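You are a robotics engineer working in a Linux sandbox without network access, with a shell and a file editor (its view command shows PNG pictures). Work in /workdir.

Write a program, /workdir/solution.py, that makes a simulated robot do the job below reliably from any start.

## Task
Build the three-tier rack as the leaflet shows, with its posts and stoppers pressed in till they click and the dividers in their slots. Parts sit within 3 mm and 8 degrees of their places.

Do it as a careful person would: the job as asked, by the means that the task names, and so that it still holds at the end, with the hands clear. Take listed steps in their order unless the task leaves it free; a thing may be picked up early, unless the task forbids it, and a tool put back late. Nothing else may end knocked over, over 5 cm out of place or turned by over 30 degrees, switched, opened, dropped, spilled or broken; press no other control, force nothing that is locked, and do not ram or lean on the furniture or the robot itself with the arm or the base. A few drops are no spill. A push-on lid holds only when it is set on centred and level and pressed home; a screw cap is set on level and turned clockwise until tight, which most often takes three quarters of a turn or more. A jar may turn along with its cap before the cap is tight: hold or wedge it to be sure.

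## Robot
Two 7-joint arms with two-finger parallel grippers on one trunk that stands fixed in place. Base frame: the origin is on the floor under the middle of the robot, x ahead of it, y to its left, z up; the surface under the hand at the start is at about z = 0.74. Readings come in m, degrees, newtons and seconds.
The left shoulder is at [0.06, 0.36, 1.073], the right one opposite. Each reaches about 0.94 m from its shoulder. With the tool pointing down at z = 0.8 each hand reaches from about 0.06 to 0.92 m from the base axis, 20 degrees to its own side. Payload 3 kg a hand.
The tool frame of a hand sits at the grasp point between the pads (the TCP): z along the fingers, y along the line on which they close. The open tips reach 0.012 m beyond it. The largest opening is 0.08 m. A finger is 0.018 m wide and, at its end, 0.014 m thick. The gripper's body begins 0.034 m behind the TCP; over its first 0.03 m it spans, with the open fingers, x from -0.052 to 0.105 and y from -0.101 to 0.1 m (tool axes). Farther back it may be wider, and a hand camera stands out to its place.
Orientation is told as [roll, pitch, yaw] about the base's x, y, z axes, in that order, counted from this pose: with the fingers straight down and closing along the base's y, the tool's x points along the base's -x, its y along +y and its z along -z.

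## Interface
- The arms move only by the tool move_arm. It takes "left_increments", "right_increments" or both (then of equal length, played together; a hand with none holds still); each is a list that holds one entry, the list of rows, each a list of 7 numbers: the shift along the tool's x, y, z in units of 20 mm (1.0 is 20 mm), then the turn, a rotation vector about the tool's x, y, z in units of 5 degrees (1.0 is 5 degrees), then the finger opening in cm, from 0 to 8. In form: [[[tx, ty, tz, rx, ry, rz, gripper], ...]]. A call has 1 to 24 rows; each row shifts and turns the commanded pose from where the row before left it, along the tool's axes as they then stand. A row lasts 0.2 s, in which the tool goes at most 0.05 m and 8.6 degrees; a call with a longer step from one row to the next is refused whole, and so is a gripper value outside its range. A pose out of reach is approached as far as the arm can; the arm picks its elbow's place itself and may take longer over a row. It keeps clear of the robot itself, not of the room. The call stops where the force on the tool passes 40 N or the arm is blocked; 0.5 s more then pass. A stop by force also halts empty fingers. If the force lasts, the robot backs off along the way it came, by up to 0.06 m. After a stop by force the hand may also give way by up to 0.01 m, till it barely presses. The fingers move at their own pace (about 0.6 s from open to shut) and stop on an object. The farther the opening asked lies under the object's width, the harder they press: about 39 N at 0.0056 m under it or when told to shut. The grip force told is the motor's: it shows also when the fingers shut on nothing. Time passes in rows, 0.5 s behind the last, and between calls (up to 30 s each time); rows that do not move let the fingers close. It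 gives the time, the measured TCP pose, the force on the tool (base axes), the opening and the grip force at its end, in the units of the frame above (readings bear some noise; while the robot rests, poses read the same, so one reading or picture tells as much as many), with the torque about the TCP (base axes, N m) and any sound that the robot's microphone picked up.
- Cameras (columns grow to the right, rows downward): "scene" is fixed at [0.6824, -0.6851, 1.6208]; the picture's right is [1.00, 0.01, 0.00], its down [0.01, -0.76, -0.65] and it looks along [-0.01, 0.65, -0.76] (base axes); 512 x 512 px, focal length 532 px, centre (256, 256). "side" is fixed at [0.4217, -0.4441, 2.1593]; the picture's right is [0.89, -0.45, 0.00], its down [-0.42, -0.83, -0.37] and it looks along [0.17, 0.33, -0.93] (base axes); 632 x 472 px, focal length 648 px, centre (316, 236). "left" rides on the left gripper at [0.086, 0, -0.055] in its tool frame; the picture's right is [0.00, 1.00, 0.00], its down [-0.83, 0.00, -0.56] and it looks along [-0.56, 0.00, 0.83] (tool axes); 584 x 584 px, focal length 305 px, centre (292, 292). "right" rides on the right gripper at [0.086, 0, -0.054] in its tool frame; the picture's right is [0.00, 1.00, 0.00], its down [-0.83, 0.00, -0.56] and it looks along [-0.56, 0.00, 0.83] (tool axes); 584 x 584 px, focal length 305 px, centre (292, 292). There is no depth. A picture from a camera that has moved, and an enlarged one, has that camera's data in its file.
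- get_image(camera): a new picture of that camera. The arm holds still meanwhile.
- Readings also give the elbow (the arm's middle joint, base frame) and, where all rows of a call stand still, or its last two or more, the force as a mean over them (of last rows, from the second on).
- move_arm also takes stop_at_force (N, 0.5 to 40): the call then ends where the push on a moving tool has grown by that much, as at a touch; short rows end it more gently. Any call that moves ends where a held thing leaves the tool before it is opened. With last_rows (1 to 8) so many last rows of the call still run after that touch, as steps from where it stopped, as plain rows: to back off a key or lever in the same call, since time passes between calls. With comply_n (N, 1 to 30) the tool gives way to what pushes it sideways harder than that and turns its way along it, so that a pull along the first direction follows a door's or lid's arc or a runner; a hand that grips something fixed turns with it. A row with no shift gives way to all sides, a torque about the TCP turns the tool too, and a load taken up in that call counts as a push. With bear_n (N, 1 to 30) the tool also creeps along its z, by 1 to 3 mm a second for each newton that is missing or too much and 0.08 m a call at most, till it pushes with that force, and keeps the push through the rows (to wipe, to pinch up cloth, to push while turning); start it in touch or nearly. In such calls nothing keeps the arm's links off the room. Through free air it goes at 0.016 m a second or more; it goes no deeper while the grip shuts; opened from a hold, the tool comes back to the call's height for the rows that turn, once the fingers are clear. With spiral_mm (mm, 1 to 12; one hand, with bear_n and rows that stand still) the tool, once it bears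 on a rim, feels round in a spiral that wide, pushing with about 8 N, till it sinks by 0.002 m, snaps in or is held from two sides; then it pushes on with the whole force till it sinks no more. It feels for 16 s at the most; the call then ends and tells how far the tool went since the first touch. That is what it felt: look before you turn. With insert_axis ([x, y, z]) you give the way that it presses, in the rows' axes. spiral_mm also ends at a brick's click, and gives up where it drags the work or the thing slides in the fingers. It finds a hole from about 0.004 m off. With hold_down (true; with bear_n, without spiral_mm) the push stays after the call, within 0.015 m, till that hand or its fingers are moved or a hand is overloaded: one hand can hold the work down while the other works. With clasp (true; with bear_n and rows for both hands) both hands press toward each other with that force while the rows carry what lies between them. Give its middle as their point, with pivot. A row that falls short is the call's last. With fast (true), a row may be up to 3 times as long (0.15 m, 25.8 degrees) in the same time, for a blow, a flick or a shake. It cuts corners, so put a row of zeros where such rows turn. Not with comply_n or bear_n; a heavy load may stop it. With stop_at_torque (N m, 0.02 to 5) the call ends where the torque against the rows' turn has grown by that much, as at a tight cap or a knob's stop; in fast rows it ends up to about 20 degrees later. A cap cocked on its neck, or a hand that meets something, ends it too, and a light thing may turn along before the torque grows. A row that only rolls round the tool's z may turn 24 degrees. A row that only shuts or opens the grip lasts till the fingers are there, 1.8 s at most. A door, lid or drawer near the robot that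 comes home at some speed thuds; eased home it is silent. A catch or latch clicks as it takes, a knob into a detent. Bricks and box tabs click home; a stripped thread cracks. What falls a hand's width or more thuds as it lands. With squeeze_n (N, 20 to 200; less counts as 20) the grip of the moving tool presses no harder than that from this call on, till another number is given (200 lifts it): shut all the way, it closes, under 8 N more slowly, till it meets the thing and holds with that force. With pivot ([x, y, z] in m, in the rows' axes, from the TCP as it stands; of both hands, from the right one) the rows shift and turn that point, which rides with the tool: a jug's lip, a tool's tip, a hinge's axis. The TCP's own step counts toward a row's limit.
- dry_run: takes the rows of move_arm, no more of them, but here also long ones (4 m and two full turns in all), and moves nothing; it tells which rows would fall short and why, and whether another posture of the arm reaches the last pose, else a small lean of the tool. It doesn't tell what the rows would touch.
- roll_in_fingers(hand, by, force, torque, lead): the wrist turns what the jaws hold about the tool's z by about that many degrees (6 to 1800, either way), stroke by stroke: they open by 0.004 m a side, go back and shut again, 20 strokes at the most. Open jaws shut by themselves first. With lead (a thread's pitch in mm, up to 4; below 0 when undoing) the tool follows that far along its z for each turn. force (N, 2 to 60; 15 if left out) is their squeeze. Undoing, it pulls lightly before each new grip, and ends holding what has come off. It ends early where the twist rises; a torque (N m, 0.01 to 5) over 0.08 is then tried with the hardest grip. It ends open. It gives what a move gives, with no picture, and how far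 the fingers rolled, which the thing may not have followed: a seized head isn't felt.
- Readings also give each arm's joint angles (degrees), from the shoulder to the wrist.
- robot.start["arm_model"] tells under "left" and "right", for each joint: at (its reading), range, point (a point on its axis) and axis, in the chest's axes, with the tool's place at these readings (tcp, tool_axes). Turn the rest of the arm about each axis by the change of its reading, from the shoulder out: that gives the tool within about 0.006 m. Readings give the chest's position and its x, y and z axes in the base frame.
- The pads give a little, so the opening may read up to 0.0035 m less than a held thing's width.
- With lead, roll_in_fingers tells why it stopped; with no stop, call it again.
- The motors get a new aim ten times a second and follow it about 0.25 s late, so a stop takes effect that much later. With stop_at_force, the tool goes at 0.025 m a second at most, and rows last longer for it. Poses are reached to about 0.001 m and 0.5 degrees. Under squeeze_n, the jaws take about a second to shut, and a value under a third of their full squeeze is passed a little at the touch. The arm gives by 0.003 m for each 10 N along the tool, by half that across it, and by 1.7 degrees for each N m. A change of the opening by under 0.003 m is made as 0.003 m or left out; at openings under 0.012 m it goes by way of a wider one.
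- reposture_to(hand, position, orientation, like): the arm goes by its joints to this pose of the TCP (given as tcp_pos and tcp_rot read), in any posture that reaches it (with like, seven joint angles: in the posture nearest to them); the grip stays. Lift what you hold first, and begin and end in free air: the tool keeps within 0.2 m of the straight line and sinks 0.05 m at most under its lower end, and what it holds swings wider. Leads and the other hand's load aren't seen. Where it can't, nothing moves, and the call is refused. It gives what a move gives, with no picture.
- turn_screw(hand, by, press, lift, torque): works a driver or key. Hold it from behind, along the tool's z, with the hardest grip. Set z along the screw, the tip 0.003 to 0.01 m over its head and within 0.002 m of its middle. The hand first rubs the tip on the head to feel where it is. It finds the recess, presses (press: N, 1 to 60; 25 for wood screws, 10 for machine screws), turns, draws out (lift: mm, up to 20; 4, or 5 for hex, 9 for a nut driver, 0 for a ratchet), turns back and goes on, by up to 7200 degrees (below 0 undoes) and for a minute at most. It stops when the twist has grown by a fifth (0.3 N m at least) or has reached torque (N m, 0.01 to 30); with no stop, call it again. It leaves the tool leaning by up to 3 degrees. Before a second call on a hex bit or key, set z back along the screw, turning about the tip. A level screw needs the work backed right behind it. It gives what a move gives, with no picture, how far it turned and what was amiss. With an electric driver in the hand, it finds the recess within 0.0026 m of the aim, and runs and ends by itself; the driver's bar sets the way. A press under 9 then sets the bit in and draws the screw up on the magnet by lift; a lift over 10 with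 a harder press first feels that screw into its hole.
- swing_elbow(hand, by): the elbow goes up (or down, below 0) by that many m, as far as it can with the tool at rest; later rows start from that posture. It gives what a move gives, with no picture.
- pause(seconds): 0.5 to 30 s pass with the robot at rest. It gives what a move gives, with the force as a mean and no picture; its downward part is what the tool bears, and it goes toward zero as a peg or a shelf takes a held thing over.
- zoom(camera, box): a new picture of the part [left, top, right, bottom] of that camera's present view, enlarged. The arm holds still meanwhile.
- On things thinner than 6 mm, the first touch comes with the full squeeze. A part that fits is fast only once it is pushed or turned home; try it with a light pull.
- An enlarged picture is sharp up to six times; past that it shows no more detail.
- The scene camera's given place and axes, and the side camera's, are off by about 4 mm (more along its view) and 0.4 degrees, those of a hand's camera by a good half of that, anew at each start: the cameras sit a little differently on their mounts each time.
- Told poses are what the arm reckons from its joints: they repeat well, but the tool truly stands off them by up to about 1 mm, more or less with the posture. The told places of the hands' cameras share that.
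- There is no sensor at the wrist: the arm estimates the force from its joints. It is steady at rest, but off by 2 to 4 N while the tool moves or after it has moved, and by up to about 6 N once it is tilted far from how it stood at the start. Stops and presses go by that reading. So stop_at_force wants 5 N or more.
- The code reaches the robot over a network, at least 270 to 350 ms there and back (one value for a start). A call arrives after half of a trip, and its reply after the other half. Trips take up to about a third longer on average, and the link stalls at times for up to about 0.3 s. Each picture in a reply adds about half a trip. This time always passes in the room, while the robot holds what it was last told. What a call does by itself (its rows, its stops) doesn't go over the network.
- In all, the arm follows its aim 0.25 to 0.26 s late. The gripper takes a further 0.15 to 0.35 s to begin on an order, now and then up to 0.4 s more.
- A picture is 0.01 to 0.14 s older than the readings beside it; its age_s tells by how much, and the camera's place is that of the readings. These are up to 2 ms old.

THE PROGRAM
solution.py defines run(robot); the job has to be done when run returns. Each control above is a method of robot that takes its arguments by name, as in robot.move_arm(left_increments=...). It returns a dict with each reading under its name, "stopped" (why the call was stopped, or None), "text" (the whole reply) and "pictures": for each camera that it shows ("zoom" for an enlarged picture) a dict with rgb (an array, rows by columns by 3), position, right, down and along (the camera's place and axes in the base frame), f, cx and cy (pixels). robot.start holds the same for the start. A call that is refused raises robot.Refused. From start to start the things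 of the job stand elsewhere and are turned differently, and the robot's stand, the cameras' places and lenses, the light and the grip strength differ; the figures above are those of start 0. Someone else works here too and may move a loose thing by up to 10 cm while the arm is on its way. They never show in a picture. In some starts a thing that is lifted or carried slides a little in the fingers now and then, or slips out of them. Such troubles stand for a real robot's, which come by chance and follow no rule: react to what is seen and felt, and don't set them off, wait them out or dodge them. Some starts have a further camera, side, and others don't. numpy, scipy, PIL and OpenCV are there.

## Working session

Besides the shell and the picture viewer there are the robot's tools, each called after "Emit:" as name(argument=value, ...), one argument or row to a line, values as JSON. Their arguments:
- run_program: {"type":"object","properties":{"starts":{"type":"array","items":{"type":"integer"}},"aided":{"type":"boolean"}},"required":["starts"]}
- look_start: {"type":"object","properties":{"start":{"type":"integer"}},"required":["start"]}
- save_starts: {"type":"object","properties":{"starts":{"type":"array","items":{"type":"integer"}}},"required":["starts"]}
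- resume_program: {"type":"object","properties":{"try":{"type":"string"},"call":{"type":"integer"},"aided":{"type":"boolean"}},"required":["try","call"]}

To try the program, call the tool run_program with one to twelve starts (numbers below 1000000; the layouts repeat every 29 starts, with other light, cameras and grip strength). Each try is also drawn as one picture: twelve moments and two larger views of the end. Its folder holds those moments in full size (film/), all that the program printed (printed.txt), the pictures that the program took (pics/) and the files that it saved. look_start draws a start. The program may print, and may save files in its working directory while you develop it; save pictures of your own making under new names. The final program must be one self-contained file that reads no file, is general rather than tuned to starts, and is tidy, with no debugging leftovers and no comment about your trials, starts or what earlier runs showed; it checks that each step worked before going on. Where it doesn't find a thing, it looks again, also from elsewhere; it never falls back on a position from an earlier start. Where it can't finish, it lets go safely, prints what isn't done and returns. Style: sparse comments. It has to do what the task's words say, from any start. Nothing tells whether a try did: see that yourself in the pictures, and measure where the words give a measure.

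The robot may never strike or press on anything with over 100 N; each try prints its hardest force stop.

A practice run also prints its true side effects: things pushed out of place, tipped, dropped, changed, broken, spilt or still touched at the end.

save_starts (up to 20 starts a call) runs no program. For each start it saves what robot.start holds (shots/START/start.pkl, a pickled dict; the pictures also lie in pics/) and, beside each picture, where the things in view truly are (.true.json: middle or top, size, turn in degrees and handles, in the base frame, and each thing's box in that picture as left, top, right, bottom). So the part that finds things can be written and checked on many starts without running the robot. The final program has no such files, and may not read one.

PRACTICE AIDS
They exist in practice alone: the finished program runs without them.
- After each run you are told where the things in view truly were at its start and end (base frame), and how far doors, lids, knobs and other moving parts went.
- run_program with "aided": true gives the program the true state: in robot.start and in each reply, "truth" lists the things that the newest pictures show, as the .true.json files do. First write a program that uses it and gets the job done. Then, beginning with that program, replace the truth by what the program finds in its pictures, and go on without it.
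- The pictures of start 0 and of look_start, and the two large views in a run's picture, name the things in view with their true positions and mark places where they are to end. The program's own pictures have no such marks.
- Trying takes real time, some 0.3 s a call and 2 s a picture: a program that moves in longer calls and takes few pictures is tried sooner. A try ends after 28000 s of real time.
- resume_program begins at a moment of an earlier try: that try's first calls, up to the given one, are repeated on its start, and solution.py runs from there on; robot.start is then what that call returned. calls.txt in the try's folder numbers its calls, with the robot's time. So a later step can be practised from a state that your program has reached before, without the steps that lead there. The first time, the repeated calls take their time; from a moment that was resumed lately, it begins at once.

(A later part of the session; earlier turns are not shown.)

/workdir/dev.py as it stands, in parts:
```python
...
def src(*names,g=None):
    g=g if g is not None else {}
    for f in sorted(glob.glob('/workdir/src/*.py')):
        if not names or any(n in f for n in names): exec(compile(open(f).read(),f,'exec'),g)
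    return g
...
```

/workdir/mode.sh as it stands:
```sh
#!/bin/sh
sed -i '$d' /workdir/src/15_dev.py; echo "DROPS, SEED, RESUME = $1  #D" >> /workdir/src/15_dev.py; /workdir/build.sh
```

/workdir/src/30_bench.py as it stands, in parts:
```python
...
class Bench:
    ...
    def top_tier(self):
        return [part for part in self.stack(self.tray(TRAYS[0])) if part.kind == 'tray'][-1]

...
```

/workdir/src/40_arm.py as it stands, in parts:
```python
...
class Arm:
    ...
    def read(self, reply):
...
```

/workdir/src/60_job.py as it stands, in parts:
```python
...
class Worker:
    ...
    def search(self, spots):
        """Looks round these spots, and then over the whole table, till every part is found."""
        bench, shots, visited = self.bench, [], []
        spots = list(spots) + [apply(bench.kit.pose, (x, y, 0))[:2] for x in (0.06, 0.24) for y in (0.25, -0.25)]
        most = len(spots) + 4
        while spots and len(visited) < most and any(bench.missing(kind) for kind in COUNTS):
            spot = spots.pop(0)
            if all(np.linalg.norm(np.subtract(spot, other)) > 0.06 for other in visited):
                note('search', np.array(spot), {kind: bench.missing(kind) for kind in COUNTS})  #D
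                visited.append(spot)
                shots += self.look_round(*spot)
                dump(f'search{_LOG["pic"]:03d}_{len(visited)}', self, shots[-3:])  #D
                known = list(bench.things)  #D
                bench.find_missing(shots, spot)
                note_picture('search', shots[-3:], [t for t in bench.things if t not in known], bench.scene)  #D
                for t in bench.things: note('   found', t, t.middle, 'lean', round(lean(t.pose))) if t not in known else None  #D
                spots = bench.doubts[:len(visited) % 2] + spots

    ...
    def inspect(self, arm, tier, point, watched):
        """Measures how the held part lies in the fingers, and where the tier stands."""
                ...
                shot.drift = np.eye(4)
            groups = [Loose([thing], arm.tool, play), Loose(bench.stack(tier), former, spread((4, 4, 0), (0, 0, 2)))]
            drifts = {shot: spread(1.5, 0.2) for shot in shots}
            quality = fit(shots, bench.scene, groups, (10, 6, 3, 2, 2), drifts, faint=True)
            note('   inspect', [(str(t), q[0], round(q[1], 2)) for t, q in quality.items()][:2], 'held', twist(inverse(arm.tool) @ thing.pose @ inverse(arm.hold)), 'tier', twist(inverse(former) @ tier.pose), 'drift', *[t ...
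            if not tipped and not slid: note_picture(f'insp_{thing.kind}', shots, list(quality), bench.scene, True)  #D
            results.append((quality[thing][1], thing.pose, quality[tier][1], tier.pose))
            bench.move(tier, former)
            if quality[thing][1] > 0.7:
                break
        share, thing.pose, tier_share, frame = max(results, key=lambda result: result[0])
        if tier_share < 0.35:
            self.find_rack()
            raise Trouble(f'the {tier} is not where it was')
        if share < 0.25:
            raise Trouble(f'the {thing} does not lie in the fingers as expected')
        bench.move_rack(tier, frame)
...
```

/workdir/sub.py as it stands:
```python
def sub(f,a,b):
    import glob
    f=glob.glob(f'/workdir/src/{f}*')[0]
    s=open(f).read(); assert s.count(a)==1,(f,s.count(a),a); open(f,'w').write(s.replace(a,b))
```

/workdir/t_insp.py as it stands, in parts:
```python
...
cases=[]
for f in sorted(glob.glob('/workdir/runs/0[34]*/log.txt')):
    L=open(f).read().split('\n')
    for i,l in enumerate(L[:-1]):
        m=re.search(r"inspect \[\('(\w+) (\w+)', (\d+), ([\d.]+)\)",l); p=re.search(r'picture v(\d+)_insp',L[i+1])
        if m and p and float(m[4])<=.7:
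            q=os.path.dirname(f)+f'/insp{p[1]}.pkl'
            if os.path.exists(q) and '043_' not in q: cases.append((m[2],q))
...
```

View /workdir/runs/041_start208/v049_insp_stopper.jpg

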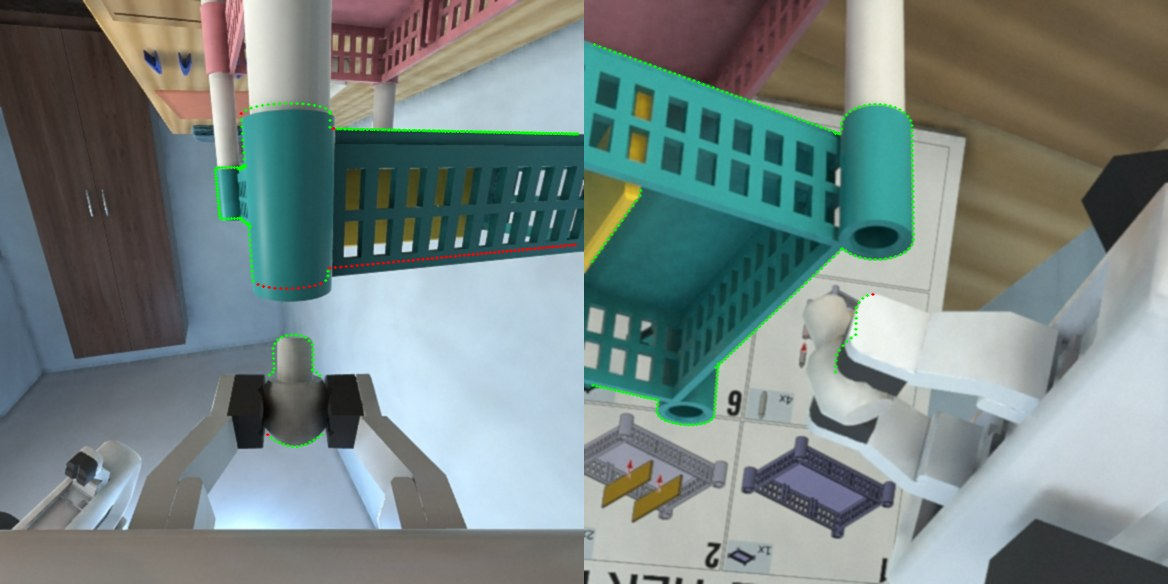

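```bash
cd /workdir && sed -n '/^class Loose/,$p' src/20_vision.py; sed -n '/def edges/,/^$/p' src/20_vision.py; grep -B14 -m1 'v047_insp' runs/041_start208/log.txt | cut -c1-220
```

```text
class Loose:
    """Things that a fit may move as one, about a frame and within a prior spread."""

    def __init__(self, things, frame, sigma):
        self.things, self.frame, self.sigma = things, frame, sigma


def fit(shots, scene, groups, spans=(6, 3, 1.5), drifts=None, trim=None, faint=False):
    """Lays the outlines of the groups on the pictures. Gives each thing's count of points and the share that fit."""
    drifts = drifts or {}
    eyes = list({id(shot.eye): shot.eye for shot in shots}.values()) if trim is not None else []
    owners = [*groups, *drifts, *eyes]
    column = {id(owner): 6 * k for k, owner in enumerate(owners)}
    sigma = np.concatenate([group.sigma for group in groups] + list(drifts.values()) + [trim] * len(eyes))
    sigma = np.maximum(sigma, 1e-7)
    total = np.zeros(len(sigma))

    def lever(points, across, frame):
        return np.hstack([across @ frame[:3, :3], np.cross(points - frame[:3, 3], across) @ frame[:3, :3]])

    for span in spans:
        blocks, tally = [], {thing: [0, 0] for group in groups for thing in group.things}
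        for shot, group in itertools.product(shots, groups):
            for thing in group.things:
                points, across, offset, grain = shot.edges(thing, scene, span * MM, faint)
                tally[thing][0] += len(offset)
                found = np.isfinite(offset)
                if found.sum() < 4:
                    continue
                points, across = points[found], across[found]
                rows = np.zeros((len(points), len(sigma)))
                rows[:, column[id(group)]:][:, :6] = lever(points, across, group.frame)
                for owner in (shot, shot.eye):
                    if id(owner) in column:
                        rows[:, column[id(owner)]:][:, :6] = -lever(points, across, shot.pose)
                noise = np.hypot(0.12 * MM, 0.35 * grain[found])
                blocks.append((thing, rows * sigma, offset[found], noise, min(1.0, 25 / len(points))))
        if not blocks:
            break
        rows, offset, noise = (np.concatenate([entry[k] for entry in blocks]) for k in (1, 2, 3))
        share = np.concatenate([np.full(len(entry[2]), entry[4]) for entry in blocks])
        move = np.zeros(len(sigma))
        for width in (0.6, 0.3, 0.15, 0.08):
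            scale = np.maximum(width * span * MM, 2 * noise)
            weight = share / noise ** 2 / (1 + ((offset - rows @ move) / scale) ** 2) ** 2
            move = np.linalg.solve(rows.T @ (rows * weight[:, None]) + np.eye(len(sigma)),
                                   rows.T @ (offset * weight) - total)
        total += move
        for thing, rows, offset, noise, _ in blocks:
            tally[thing][1] += int((np.abs(offset - rows @ move) < 0.3 * MM + 2 * noise).sum())
        for owner, twist in zip(owners, (move * sigma).reshape(-1, 6)):
            if isinstance(owner, Loose):
                motion = nudge(owner.frame, twist)
                owner.frame = pose(apply(motion, owner.frame[:3, 3]), owner.frame[:3, :3])
                for thing in owner.things:
                    thing.pose = motion @ thing.pose
            elif isinstance(owner, Shot):
                owner.drift = owner.drift @ nudge(np.eye(4), twist)
            else:
                owner.trim = owner.trim @ nudge(np.eye(4), twist)
    return {thing: (seen, good / max(seen, 1)) for thing, (seen, good) in tally.items()}
    def edges(self, thing, scene, span, faint=False):
        """How far the seen edge lies outside the expected one in m, and how that changes as each point moves."""
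        faint = faint and thing.colour == 'white'
        points, pixels, normals = self.outline(thing, scene, faint)
        if not len(points):
            return points, points, np.zeros(0), np.zeros(0)
        local = apply(inverse(self.pose), points)
        grain = local[:, 2] / self.f
        step = np.maximum(span / grain, 2.5) / 10
        ticks = np.arange(-16, 17)
        line = pixels[:, None] + normals[:, None] * (step[:, None] * ticks)[..., None]
        total = np.cumsum(sample(self.likeness(thing.colour), line), axis=1)
        at = np.arange(6, 27)
        inside = (total[:, at - 1] - total[:, at - 5]) / 4
        drop = inside - (total[:, at + 6] - total[:, at]) / 6
        if faint:
            u, v, light = self.chroma(sample(self.rgb, line))
            tone = np.cumsum(np.dstack([3 * u, 3 * v, np.log(light + 4)]), axis=1)
            jump = np.linalg.norm(tone[:, at - 1] - tone[:, at - 4] - tone[:, at + 3] + tone[:, at], axis=2) / 3
            drop = np.maximum(drop, 0.7 * ramp(inside, 0.2, 0.6) * jump / (jump + 0.2))
        best = np.argmax(drop * (1 - 0.002 * ticks[at] ** 2), axis=1)
        found = (drop[np.arange(len(best)), best] > 0.3) & (best > 0) & (best < 20)
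        offset = ticks[at][best] * step

      t937 l (0.5756 -0.0135 0.8240 -143.3 -0.2 37.9) err [0.3, 0.3, 0.7] [0.0, -0.1, -0.1] F [-2.0, 1.1, -0.3] w 0.036 q [48, 36, -7, 108, -54, 43, -57]   
      t938 l (0.5753 -0.0135 0.8241 -142.5 0.1 38.1) err [0.3, -0.1, 0.2] [0.1, 0.1, 0.1] F [-1.1, 0.4, -0.7] w 0.036 q [49, 36, -7, 108, -54, 43, -56]   
      t940 l (0.5751 -0.0138 0.8150 -142.4 0.1 38.1) err [0.1, -0.4, 0.1] [0.2, 0.1, 0.1] F [-1.6, 1.1, -1.0] w 0.036 q [49, 37, -7, 108, -54, 43, -55]   
      t942 l (0.5747 -0.0141 0.7815 -142.4 0.0 38.1) err [-0.3, -0.7, -0.4] [0.1, 0.0, 0.1] F [-0.8, 1.2, -0.5] w 0.036 q [49, 42, -7, 106, -56, 41, -53] {'stop_at_force': 10}  
      t943 l (0.5746 -0.0141 0.7817 -142.5 0.1 38.1) err [-0.3, -0.4, -0.1] [0.0, 0.1, 0.1] F [-0.8, 1.2, -0.6] w 0.0206 q [49, 42, -7, 106, -56, 41, -53]   
      t945 l (0.5754 -0.0138 0.8113 -142.4 0.0 38.1) err [0.6, 0.0, -0.4] [0.1, -0.0, 0.0] F [-0.7, 0.4, -0.7] w 0.0206 q [48, 38, -7, 107, -54, 43, -55]   
   draw in inf False
   aim (0.6669 0.0341 1.0099 -75.6 -0.0 -51.6) 1.0
      t951 l (0.6582 0.0302 1.0465 -82.3 -0.3 -36.9) err [0.5, 0.9, 0.5] [-0.1, -0.3, -0.1] F [-1.8, -0.1, 0.6] w 0.0206 q [15, 17, 9, 106, 42, 45, -86]   
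      t953 l (0.6675 0.0345 1.0441 -75.4 -0.4 -51.3) err [0.5, 0.4, 0.2] [0.2, -0.3, 0.3] F [-2.9, -0.8, -0.7] w 0.0206 q [13, 17, 11, 110, 67, 39, -103]   
   watch 37 cost 3.22 (0.5158 -0.0589 1.1670 30.0 0.0 -26.0)
      t956 r (0.5158 -0.0578 1.1658 29.7 -0.2 -25.9) err [0.0, 1.1, -1.2] [-0.3, -0.2, 0.1] F [-0.2, -0.5, -0.2] w 0.0797 q [13, -17, 20, 130, 6, 40, 0]   
      t958 r (0.5156 -0.0589 1.1665 29.7 -0.2 -25.9) err [-0.2, -0.4, -0.1] [-0.2, -0.1, 0.1] F [-0.5, -1.1, -0.3] w 0.0797 q [33, -16, 0, 130, -3, 40, 6] elbow  
   inspect [('white stopper', 62, 0.58), ('teal tray', 486, 0.8)] held [5.3, -0.0, -2.8, -0.3, -21.9, -0.2] tier [0.7, -0.4, -0.0, -0.0, -0.0, -0.1] drift [0.1, 1.2, 1.4, -0.0, 0.0, 0.0] [0.6, 0.9, -0.4, 0.1, -0.0, -0.1]
   picture v047_insp_stopper
```

```bash
cd /workdir && cat > t_insp2.py <<'EOF'
import re,sys,os,glob
from dev import *
G=src(); globals().update(G)
cases=[]
for f in sorted(glob.glob('/workdir/runs/0[34]*/log.txt')):
    L=[l for l in open(f).read().split('\n') if not l.startswith('      t')]
    for i,l in enumerate(L[:-1]):
        m=re.search(r"inspect \[\('(\w+) (\w+)', (\d+), ([\d.]+)\)",l); p=re.search(r'picture v(\d+)_insp',L[i+1])
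        if m and p and .7<float(m[4])<=.82 and m[2] in('stopper','post'):
            q=os.path.dirname(f)+f'/insp{p[1]}.pkl'
            if os.path.exists(q) and '043_' not in q: cases.append((m[2],q,L[i+2].strip()[:16]))
print(len(cases)); os.chdir('/tmp')
out=[]; G['SLIPS']['stopper']+=[(0,5),(-45,0),(45,0),(-22,5),(22,5)]
G['note']=lambda *a: out.append(a); G['note_picture']=lambda *a: None; G['dump']=lambda *a: None
code=open('/workdir/src/60_job.py').read().replace('quality[thing][1] > 0.7','quality[thing][1] > 0.85'); S=G['SLIPS']; exec(code,G); G['SLIPS']=S
for kind,q,nxt in sorted(cases):
    try: job,shots=G['undump'](q)
    except Exception as e: continue
    arm=next(a for a in job.arms if a.held); it=iter(shots); G['Arm'].shot=lambda self,*a: next(it); G['Worker'].find_rack=lambda s: None
    out.clear()
    try: job.inspect(arm,job.bench.top_tier(),None,len(shots)>1)
    except Trouble as t: pass
    F=lambda a: f'{a[1][0][2]}/{a[1][0][1]}/{a[1][1][2]} {np.round(a[3][:3]).astype(int).tolist()} {round(a[3][4])}'
    b=max(out,key=lambda a:a[1][0][2]); diff=abs(b[3][4]-out[0][3][4])>5 or np.abs(np.subtract(b[3][:3],out[0][3][:3])).max()>2
    print(kind,q.split('runs/')[1],nxt,'|',F(out[0]),'-> '+F(b) if diff else 'same')
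EOF
time python3 t_insp2.py
```

```text
112
post 031_start145/insp021.pkl down to 1.2 mm,  | 0.73/198/0.98 [-2, 0, 0] 0 same
post 031_start145/insp023.pkl down to 1.5 mm,  | 0.79/196/0.97 [-1, 0, -1] 0 same
post 031_start149/insp019.pkl down to 0.9 mm,  | 0.82/184/0.96 [-1, 0, 1] 0 same
post 031_start161/insp020.pkl down to 1.9 mm,  | 0.77/193/0.96 [0, 0, 0] 0 same
post 031_start164/insp021.pkl down to 1.1 mm,  | 0.77/199/0.96 [-1, 0, 0] 0 same
post 031_start166/insp026.pkl down to 1.1 mm,  | 0.77/198/1.0 [0, 0, 0] 0 same
post 031_start166/insp028.pkl down to 1.3 mm,  | 0.81/195/0.97 [0, 0, 0] 0 same
post 031_start168/insp023.pkl down to 1.3 mm,  | 0.83/190/0.98 [0, 0, 0] 0 same
post 031_start168/insp025.pkl down to 1.4 mm,  | 0.76/196/0.97 [-1, 0, 0] 0 same
post 031_start168/insp029.pkl down to 1.4 mm,  | 0.83/172/0.91 [-1, 0, 0] 0 same
post 031_start169/insp018.pkl down to 1.1 mm,  | 0.81/164/0.96 [0, 0, 0] 0 same
post 032_start146/insp027.pkl down to 1.0 mm,  | 0.75/198/1.0 [0, 0, 0] 0 same
post 032_start148/insp013.pkl down to 1.2 mm,  | 0.82/195/0.99 [-1, 0, 0] 0 same
post 032_start148/insp015.pkl down to 2.0 mm,  | 0.77/164/0.79 [0, 0, -1] 0 same
post 032_start148/insp023.pkl down to 1.4 mm,  | 0.81/181/0.95 [0, 0, 0] 0 same
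post 032_start150/insp072.pkl down to 1.6 mm,  | 0.78/195/0.93 [0, 0, 1] 0 same
post 032_start152/insp032.pkl down to 1.6 mm,  | 0.74/191/0.95 [-1, 0, 0] 0 same
post 032_start156/insp029.pkl down to 1.6 mm,  | 0.73/198/0.99 [-1, 0, 0] 0 same
post 032_start157/insp021.pkl down to 1.2 mm,  | 0.79/200/0.98 [0, 0, 0] 0 same
post 032_start157/insp025.pkl down to 1.3 mm,  | 0.77/195/0.95 [0, 0, 1] 0 same
post 032_start159/insp021.pkl down to 1.6 mm,  | 0.82/193/0.98 [-1, 0, 0] 0 same
post 032_start159/insp023.pkl down to 1.2 mm,  | 0.79/198/0.9 [0, 0, 1] 0 same
post 032_start160/insp031.pkl down to 1.4 mm,  | 0.79/196/0.97 [0, 0, 0] 0 same
post 032_start165/insp020.pkl inspect [('white | 0.71/198/0.95 [2, 0, 10] 5 -> 0.95/212/0.96 [4, 0, 16] 5
post 032_start165/insp031.pkl down to 1.3 mm,  | 0.82/197/0.98 [-1, 0, 1] 0 same
post 037_start177/insp013.pkl down to 1.3 mm,  | 0.82/196/0.97 [-1, 0, 0] 0 same
post 037_start177/insp015.pkl down to 2.2 mm,  | 0.79/169/0.8 [0, 0, -1] 0 same
post 037_start177/insp034.pkl rack moved [18.4 | 0.79/109/0.15 [-1, 0, 1] 1 same
post 037_start177/insp035.pkl inspect [('white | 0.78/102/0.97 [-3, 0, 0] 2 same
post 037_start177/insp036.pkl down to 1.2 mm,  | 0.81/107/0.97 [0, 0, 1] 0 same
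post 037_start178/insp026.pkl down to 1.6 mm,  | 0.76/186/0.96 [0, 0, 0] 0 same
post 037_start178/insp038.pkl down to 1.3 mm,  | 0.8/193/0.96 [0, 0, 0] 0 same
post 037_start181/insp023.pkl down to 1.5 mm,  | 0.78/188/0.96 [-1, 0, 0] 0 same
post 037_start183/insp019.pkl inspect [('white | 0.72/208/0.96 [2, 0, 6] 0 -> 0.94/220/0.97 [3, 0, 12] 0
post 037_start183/insp028.pkl down to 1.4 mm,  | 0.73/196/0.98 [0, 0, 1] 0 same
post 037_start185/insp027.pkl down to 1.5 mm,  | 0.78/198/0.99 [0, 0, 0] 0 same
post 037_start185/insp029.pkl down to 1.5 mm,  | 0.81/199/0.97 [-2, 0, 1] 0 same
post 037_start186/insp021.pkl down to 1.5 mm,  | 0.77/200/0.99 [0, 0, 0] 0 same
post 037_start186/insp025.pkl down to 1.1 mm,  | 0.76/194/0.96 [0, 0, 1] 0 same
post 037_start188/insp025.pkl down to 1.2 mm,  | 0.81/200/0.87 [0, 0, 1] 0 same
post 037_start189/insp029.pkl down to 1.4 mm,  | 0.82/179/0.93 [-1, 0, 0] 0 same
post 037_start189/insp031.pkl down to 0.9 mm,  | 0.83/195/0.93 [-1, 0, 0] 0 same
post 038_start178/insp017.pkl down to 1.4 mm,  | 0.78/187/0.97 [0, 0, 0] 1 same
post 040_start190/insp030.pkl down to 1.2 mm,  | 0.8/186/0.98 [0, 0, 0] 0 same
post 040_start190/insp032.pkl down to 1.4 mm,  | 0.79/199/0.97 [-1, 0, 0] 0 same
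post 040_start193/insp077.pkl down to 1.3 mm,  | 0.76/198/0.96 [-1, 0, 1] 0 same
post 040_start194/insp017.pkl down to 1.6 mm,  | 0.8/167/0.91 [0, 0, 0] 0 same
post 040_start194/insp023.pkl down to 1.2 mm,  | 0.82/202/0.93 [0, 0, 1] 0 same
post 040_start194/insp025.pkl down to 1.0 mm,  | 0.77/202/0.95 [-1, 0, 1] 0 same
post 040_start195/insp015.pkl down to 1.5 mm,  | 0.81/192/0.97 [-2, 0, 0] 0 same
post 040_start195/insp027.pkl down to 1.2 mm,  | 0.75/199/0.99 [0, 0, 0] 0 same
post 040_start196/insp017.pkl down to 1.5 mm,  | 0.76/203/0.94 [0, 0, 0] 0 same
post 040_start197/insp031.pkl down to 1.4 mm,  | 0.81/187/0.98 [0, 0, 0] 0 same
post 040_start198/insp036.pkl down to 1.4 mm,  | 0.81/191/0.97 [0, 0, 1] 0 same
post 040_start199/insp028.pkl down to 1.3 mm,  | 0.82/188/0.99 [0, 0, -1] 0 same
post 041_start203/insp023.pkl down to 1.3 mm,  | 0.77/198/0.99 [-1, 0, 0] 1 same
post 041_start203/insp025.pkl down to 1.0 mm,  | 0.8/199/0.96 [0, 0, 0] 0 same
post 041_start204/insp016.pkl down to 1.3 mm,  | 0.82/201/0.96 [0, 0, 0] 0 same
post 041_start204/insp028.pkl down to 1.4 mm,  | 0.72/202/1.0 [0, 0, 1] 0 same
post 041_start206/insp015.pkl down to 1.3 mm,  | 0.74/165/0.76 [0, 0, 0] 0 same
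post 041_start206/insp023.pkl down to 1.4 mm,  | 0.82/179/0.95 [0, 0, 0] 0 same
post 041_start222/insp023.pkl down to 0.9 mm,  | 0.82/197/0.97 [0, 0, 0] 0 same
post 042_start223/insp003.pkl down to 2.8 mm,  | 0.77/167/0.88 [0, 0, -1] 0 same
stopper 031_start149/insp050.pkl down to 4.7 mm,  | 0.77/74/0.93 [0, 0, 0] -2 same
stopper 031_start149/insp051.pkl down to 4.1 mm,  | 0.78/74/0.92 [0, 0, 0] 2 -> 0.84/73/0.82 [1, 0, -1] -5
stopper 031_start149/insp052.pkl inspect [('white | 0.79/75/0.92 [0, 0, 0] -4 same
stopper 031_start149/insp053.pkl inspect [('white | 0.76/75/0.87 [-1, 0, 1] 6 same
stopper 031_start149/insp054.pkl down to 3.6 mm,  | 0.79/75/0.93 [1, 0, -1] -6 same
stopper 031_start149/insp055.pkl inspect [('white | 0.75/75/0.8 [0, 0, 1] 4 same
stopper 031_start149/insp057.pkl down to 4.0 mm,  | 0.73/73/0.89 [-1, 0, 1] 3 -> 0.78/63/0.7 [-3, 0, -4] 3
stopper 031_start149/insp058.pkl down to 4.5 mm,  | 0.73/73/0.92 [0, 0, 0] -3 same
stopper 031_start149/insp059.pkl inspect [('white | 0.74/76/0.8 [-1, 0, 1] 6 -> 0.79/75/0.77 [0, 0, 0] -2
stopper 031_start149/insp060.pkl inspect [('white | 0.79/75/0.92 [1, 0, -1] -7 same
stopper 031_start149/insp061.pkl down to 6.0 mm,  | 0.72/75/0.8 [-2, 0, 2] 10 same
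stopper 031_start149/insp063.pkl inspect [('white | 0.72/71/0.81 [-1, 0, 2] 7 same
stopper 031_start149/insp064.pkl down to 1.8 mm,  | 0.77/71/0.89 [1, 0, -1] -6 same
stopper 031_start151/insp051.pkl down to 2.3 mm,  | 0.82/76/0.73 [1, 0, 0] 1 same
stopper 031_start163/insp053.pkl down to 1.0 mm,  | 0.78/81/0.93 [0, 0, 0] 0 same
stopper 031_start166/insp053.pkl down to 1.4 mm,  | 0.82/84/0.86 [-1, 0, 0] 1 same
stopper 031_start168/insp044.pkl inspect [('white | 0.89/61/0.72 [0, 0, 2] -1 same
stopper 031_start168/insp045.pkl down to 1.2 mm,  | 0.8/64/0.54 [0, 0, 1] 0 same
stopper 032_start146/insp048.pkl down to 1.5 mm,  | 0.73/74/0.74 [0, 0, 0] 2 same
stopper 032_start148/insp040.pkl inspect [('white | 0.83/72/0.76 [-1, 0, 0] -6 -> 0.85/86/0.77 [-2, 0, 1] -1
stopper 032_start158/insp052.pkl inspect [('white | 0.74/82/0.92 [-3, 0, 1] 19 same
stopper 032_start159/insp053.pkl down to 0.8 mm,  | 0.78/73/0.79 [-1, 0, 1] 0 same
stopper 034_start168/insp006.pkl down to 2.1 mm,  | 0.85/74/0.68 [0, 0, 0] 0 same
stopper 036_start150/insp035.pkl down to 0.8 mm,  | 0.77/69/0.94 [0, 0, 1] -1 same
stopper 037_start183/insp055.pkl down to 1.9 mm,  | 0.84/76/0.84 [0, 0, 0] 0 same
stopper 037_start184/insp054.pkl down to 1.6 mm,  | 0.8/59/0.81 [1, 0, 1] -1 same
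stopper 037_start188/insp043.pkl inspect [('white | 0.79/67/0.62 [-1, 0, 4] 3 same
stopper 037_start188/insp044.pkl down to 3.0 mm,  | 0.75/65/0.63 [0, 0, -2] -2 same
stopper 040_start190/insp054.pkl inspect [('white | 0.74/43/0.93 [0, 0, 0] -3 same
stopper 040_start190/insp059.pkl down to 7.4 mm,  | 0.81/80/0.76 [-2, 0, 2] 11 same
stopper 040_start190/insp061.pkl inspect [('white | 0.84/80/0.82 [-2, 0, 1] 9 same
stopper 040_start194/insp040.pkl down to 1.4 mm,  | 0.82/82/0.94 [-1, 0, 1] 0 same
stopper 040_start195/insp046.pkl down to 2.0 mm,  | 0.72/61/0.85 [-1, 0, 0] 0 same
stopper 040_start195/insp055.pkl down to 1.5 mm,  | 0.81/89/0.81 [0, 0, 0] 0 same
stopper 040_start198/insp051.pkl inspect [('white | 0.58/88/0.83 [-2, 0, 6] 5 -> 0.9/89/0.84 [-1, 0, 6] -2
stopper 041_start202/insp054.pkl inspect [('white | 0.85/79/0.66 [1, 0, 0] -4 same
stopper 041_start203/insp050.pkl down to 1.2 mm,  | 0.84/77/0.67 [0, 0, 0] 0 same
stopper 041_start206/insp052.pkl down to 1.7 mm,  | 0.78/78/0.8 [0, 0, 0] 0 same
stopper 041_start207/insp057.pkl down to 5.7 mm,  | 0.79/78/0.94 [0, 0, 0] 0 same
stopper 041_start208/insp052.pkl down to 1.5 mm,  | 0.81/72/0.77 [0, 0, -1] 2 same
stopper 041_start208/insp054.pkl inspect [('white | 0.8/81/0.91 [-1, 0, 4] 11 same
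stopper 041_start208/insp062.pkl down to 1.5 mm,  | 0.81/77/0.67 [-1, 0, 0] 0 same
stopper 041_start209/insp052.pkl inspect [('white | 0.72/65/0.78 [5, 0, -3] -18 -> 0.99/72/0.79 [0, 0, -1] 2
stopper 041_start209/insp059.pkl inspect [('white | 0.76/71/0.82 [0, 0, 0] -1 same
stopper 041_start209/insp060.pkl down to 1.7 mm,  | 0.77/70/0.81 [0, 0, -1] 0 same
stopper 041_start210/insp042.pkl down to 2.2 mm,  | 0.83/71/0.8 [0, 0, -1] 0 same
stopper 041_start223/insp091.pkl down to 1.4 mm,  | 0.81/84/0.98 [0, 0, 0] 0 same
stopper 042_start223/insp028.pkl inspect [('white | 0.69/65/0.82 [4, 0, -2] -15 -> 0.93/75/0.74 [0, 0, 0] 2
stopper 042_start223/insp036.pkl down to 1.6 mm,  | 0.8/60/0.94 [-1, 0, 1] 0 same
real	1m15.170s
user	1m14.150s
sys	0m0.200s
```

```bash
cd /workdir && cat > e.py <<'EOF'
from sub import sub
sub('60', '''SLIPS = {'divider': [(0, 0), (0, 10), (0, 18)], 'post': [(0, 0), (-22, 0), (22, 0), (0, 14)],
         'stopper': [(0, 0), (-22, 0), (22, 0)], 'tray': [(0, 0), (0, 12)]}
''', '''SLIPS = {'divider': [(0, 0), (0, 10), (0, 18)], 'post': [(0, 0), (-22, 0), (22, 0), (0, 14)], 'tray': [(0, 0), (0, 12)],
         'stopper': [(0, 0), (-22, 0), (22, 0), (0, 5), (-45, 0), (45, 0), (-22, 5), (22, 5)]}
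''')
sub('60', "quality[thing][1] > 0.7:", "quality[thing][1] > 0.85:")
sub('60', "max(results, key=lambda result: result[0])", "max(results, key=lambda result: result[0] + 0.3 * result[2])")
EOF
python3 e.py; rm e.py; diff -r bak/src_g src | grep -c '^[<>]'; ./mode.sh "{}, 0, ''"; python3 t_insp.py | grep -E 'tray|208' | cut -c1-200; cp -r src bak/src_h
```

```text
83
2481 solution.py
stopper 041_start208/insp047.pkl 0.58 [5, 0, -3] -22 | 0.62 [0, 0, 1] -18 | 0.69 [-3, 0, -1] 21 | 0.24 [14, 0, 5] -27 | 0.5 [4, 0, 3] -44 | 0.57 [-2, 0, -1] 23 | 0.56 [10, 0, -2] -40 | 0.44 [6, 0, -4]
stopper 041_start208/insp048.pkl 0.7 [2, 0, -3] 2 | 0.74 [1, 0, 2] -18 | 0.65 [2, 0, -3] 4 | 0.52 [8, 0, 0] -42 | 0.53 [5, 0, 3] -50 | 0.53 [6, 0, -4] 21 | 0.75 [1, 0, 2] -20 | 0.66 [2, 0, -3] 3
stopper 041_start208/insp049.pkl 0.61 [0, 0, 0] 1 | 0.62 [-1, 0, 0] -5 | 0.49 [12, 0, -3] 27 | 0.63 [0, 0, 0] 1 | 0.65 [-3, 0, 5] -21 | 0.48 [-4, 0, 5] 30 | 0.37 [14, 0, -3] -30 | 0.35 [2, 0, 2] 10
stopper 041_start208/insp050.pkl 0.71 [-2, 0, 0] 2 | 0.58 [4, 0, 2] -36 | 0.61 [4, 0, -1] 21 | 0.72 [0, 0, 0] 6 | 0.49 [2, 0, 5] -40 | 0.55 [-2, 0, 2] 43 | 0.62 [5, 0, 2] -37 | 0.65 [1, 0, 0] 6
stopper 041_start208/insp051.pkl 0.66 [3, 0, -1] 4 | 0.65 [2, 0, 5] -19 | 0.64 [0, 0, 4] -1 | 0.41 [13, 0, -3] -6 | 0.55 [3, 0, 6] -36 | 0.47 [0, 0, 0] 38 | 0.58 [3, 0, 4] -24 | 0.73 [3, 0, -1] 7
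tray 032_start154/insp045.pkl 0.69 [0, 0, 0] 0 | 0.31 [2, 0, 18] 0
```

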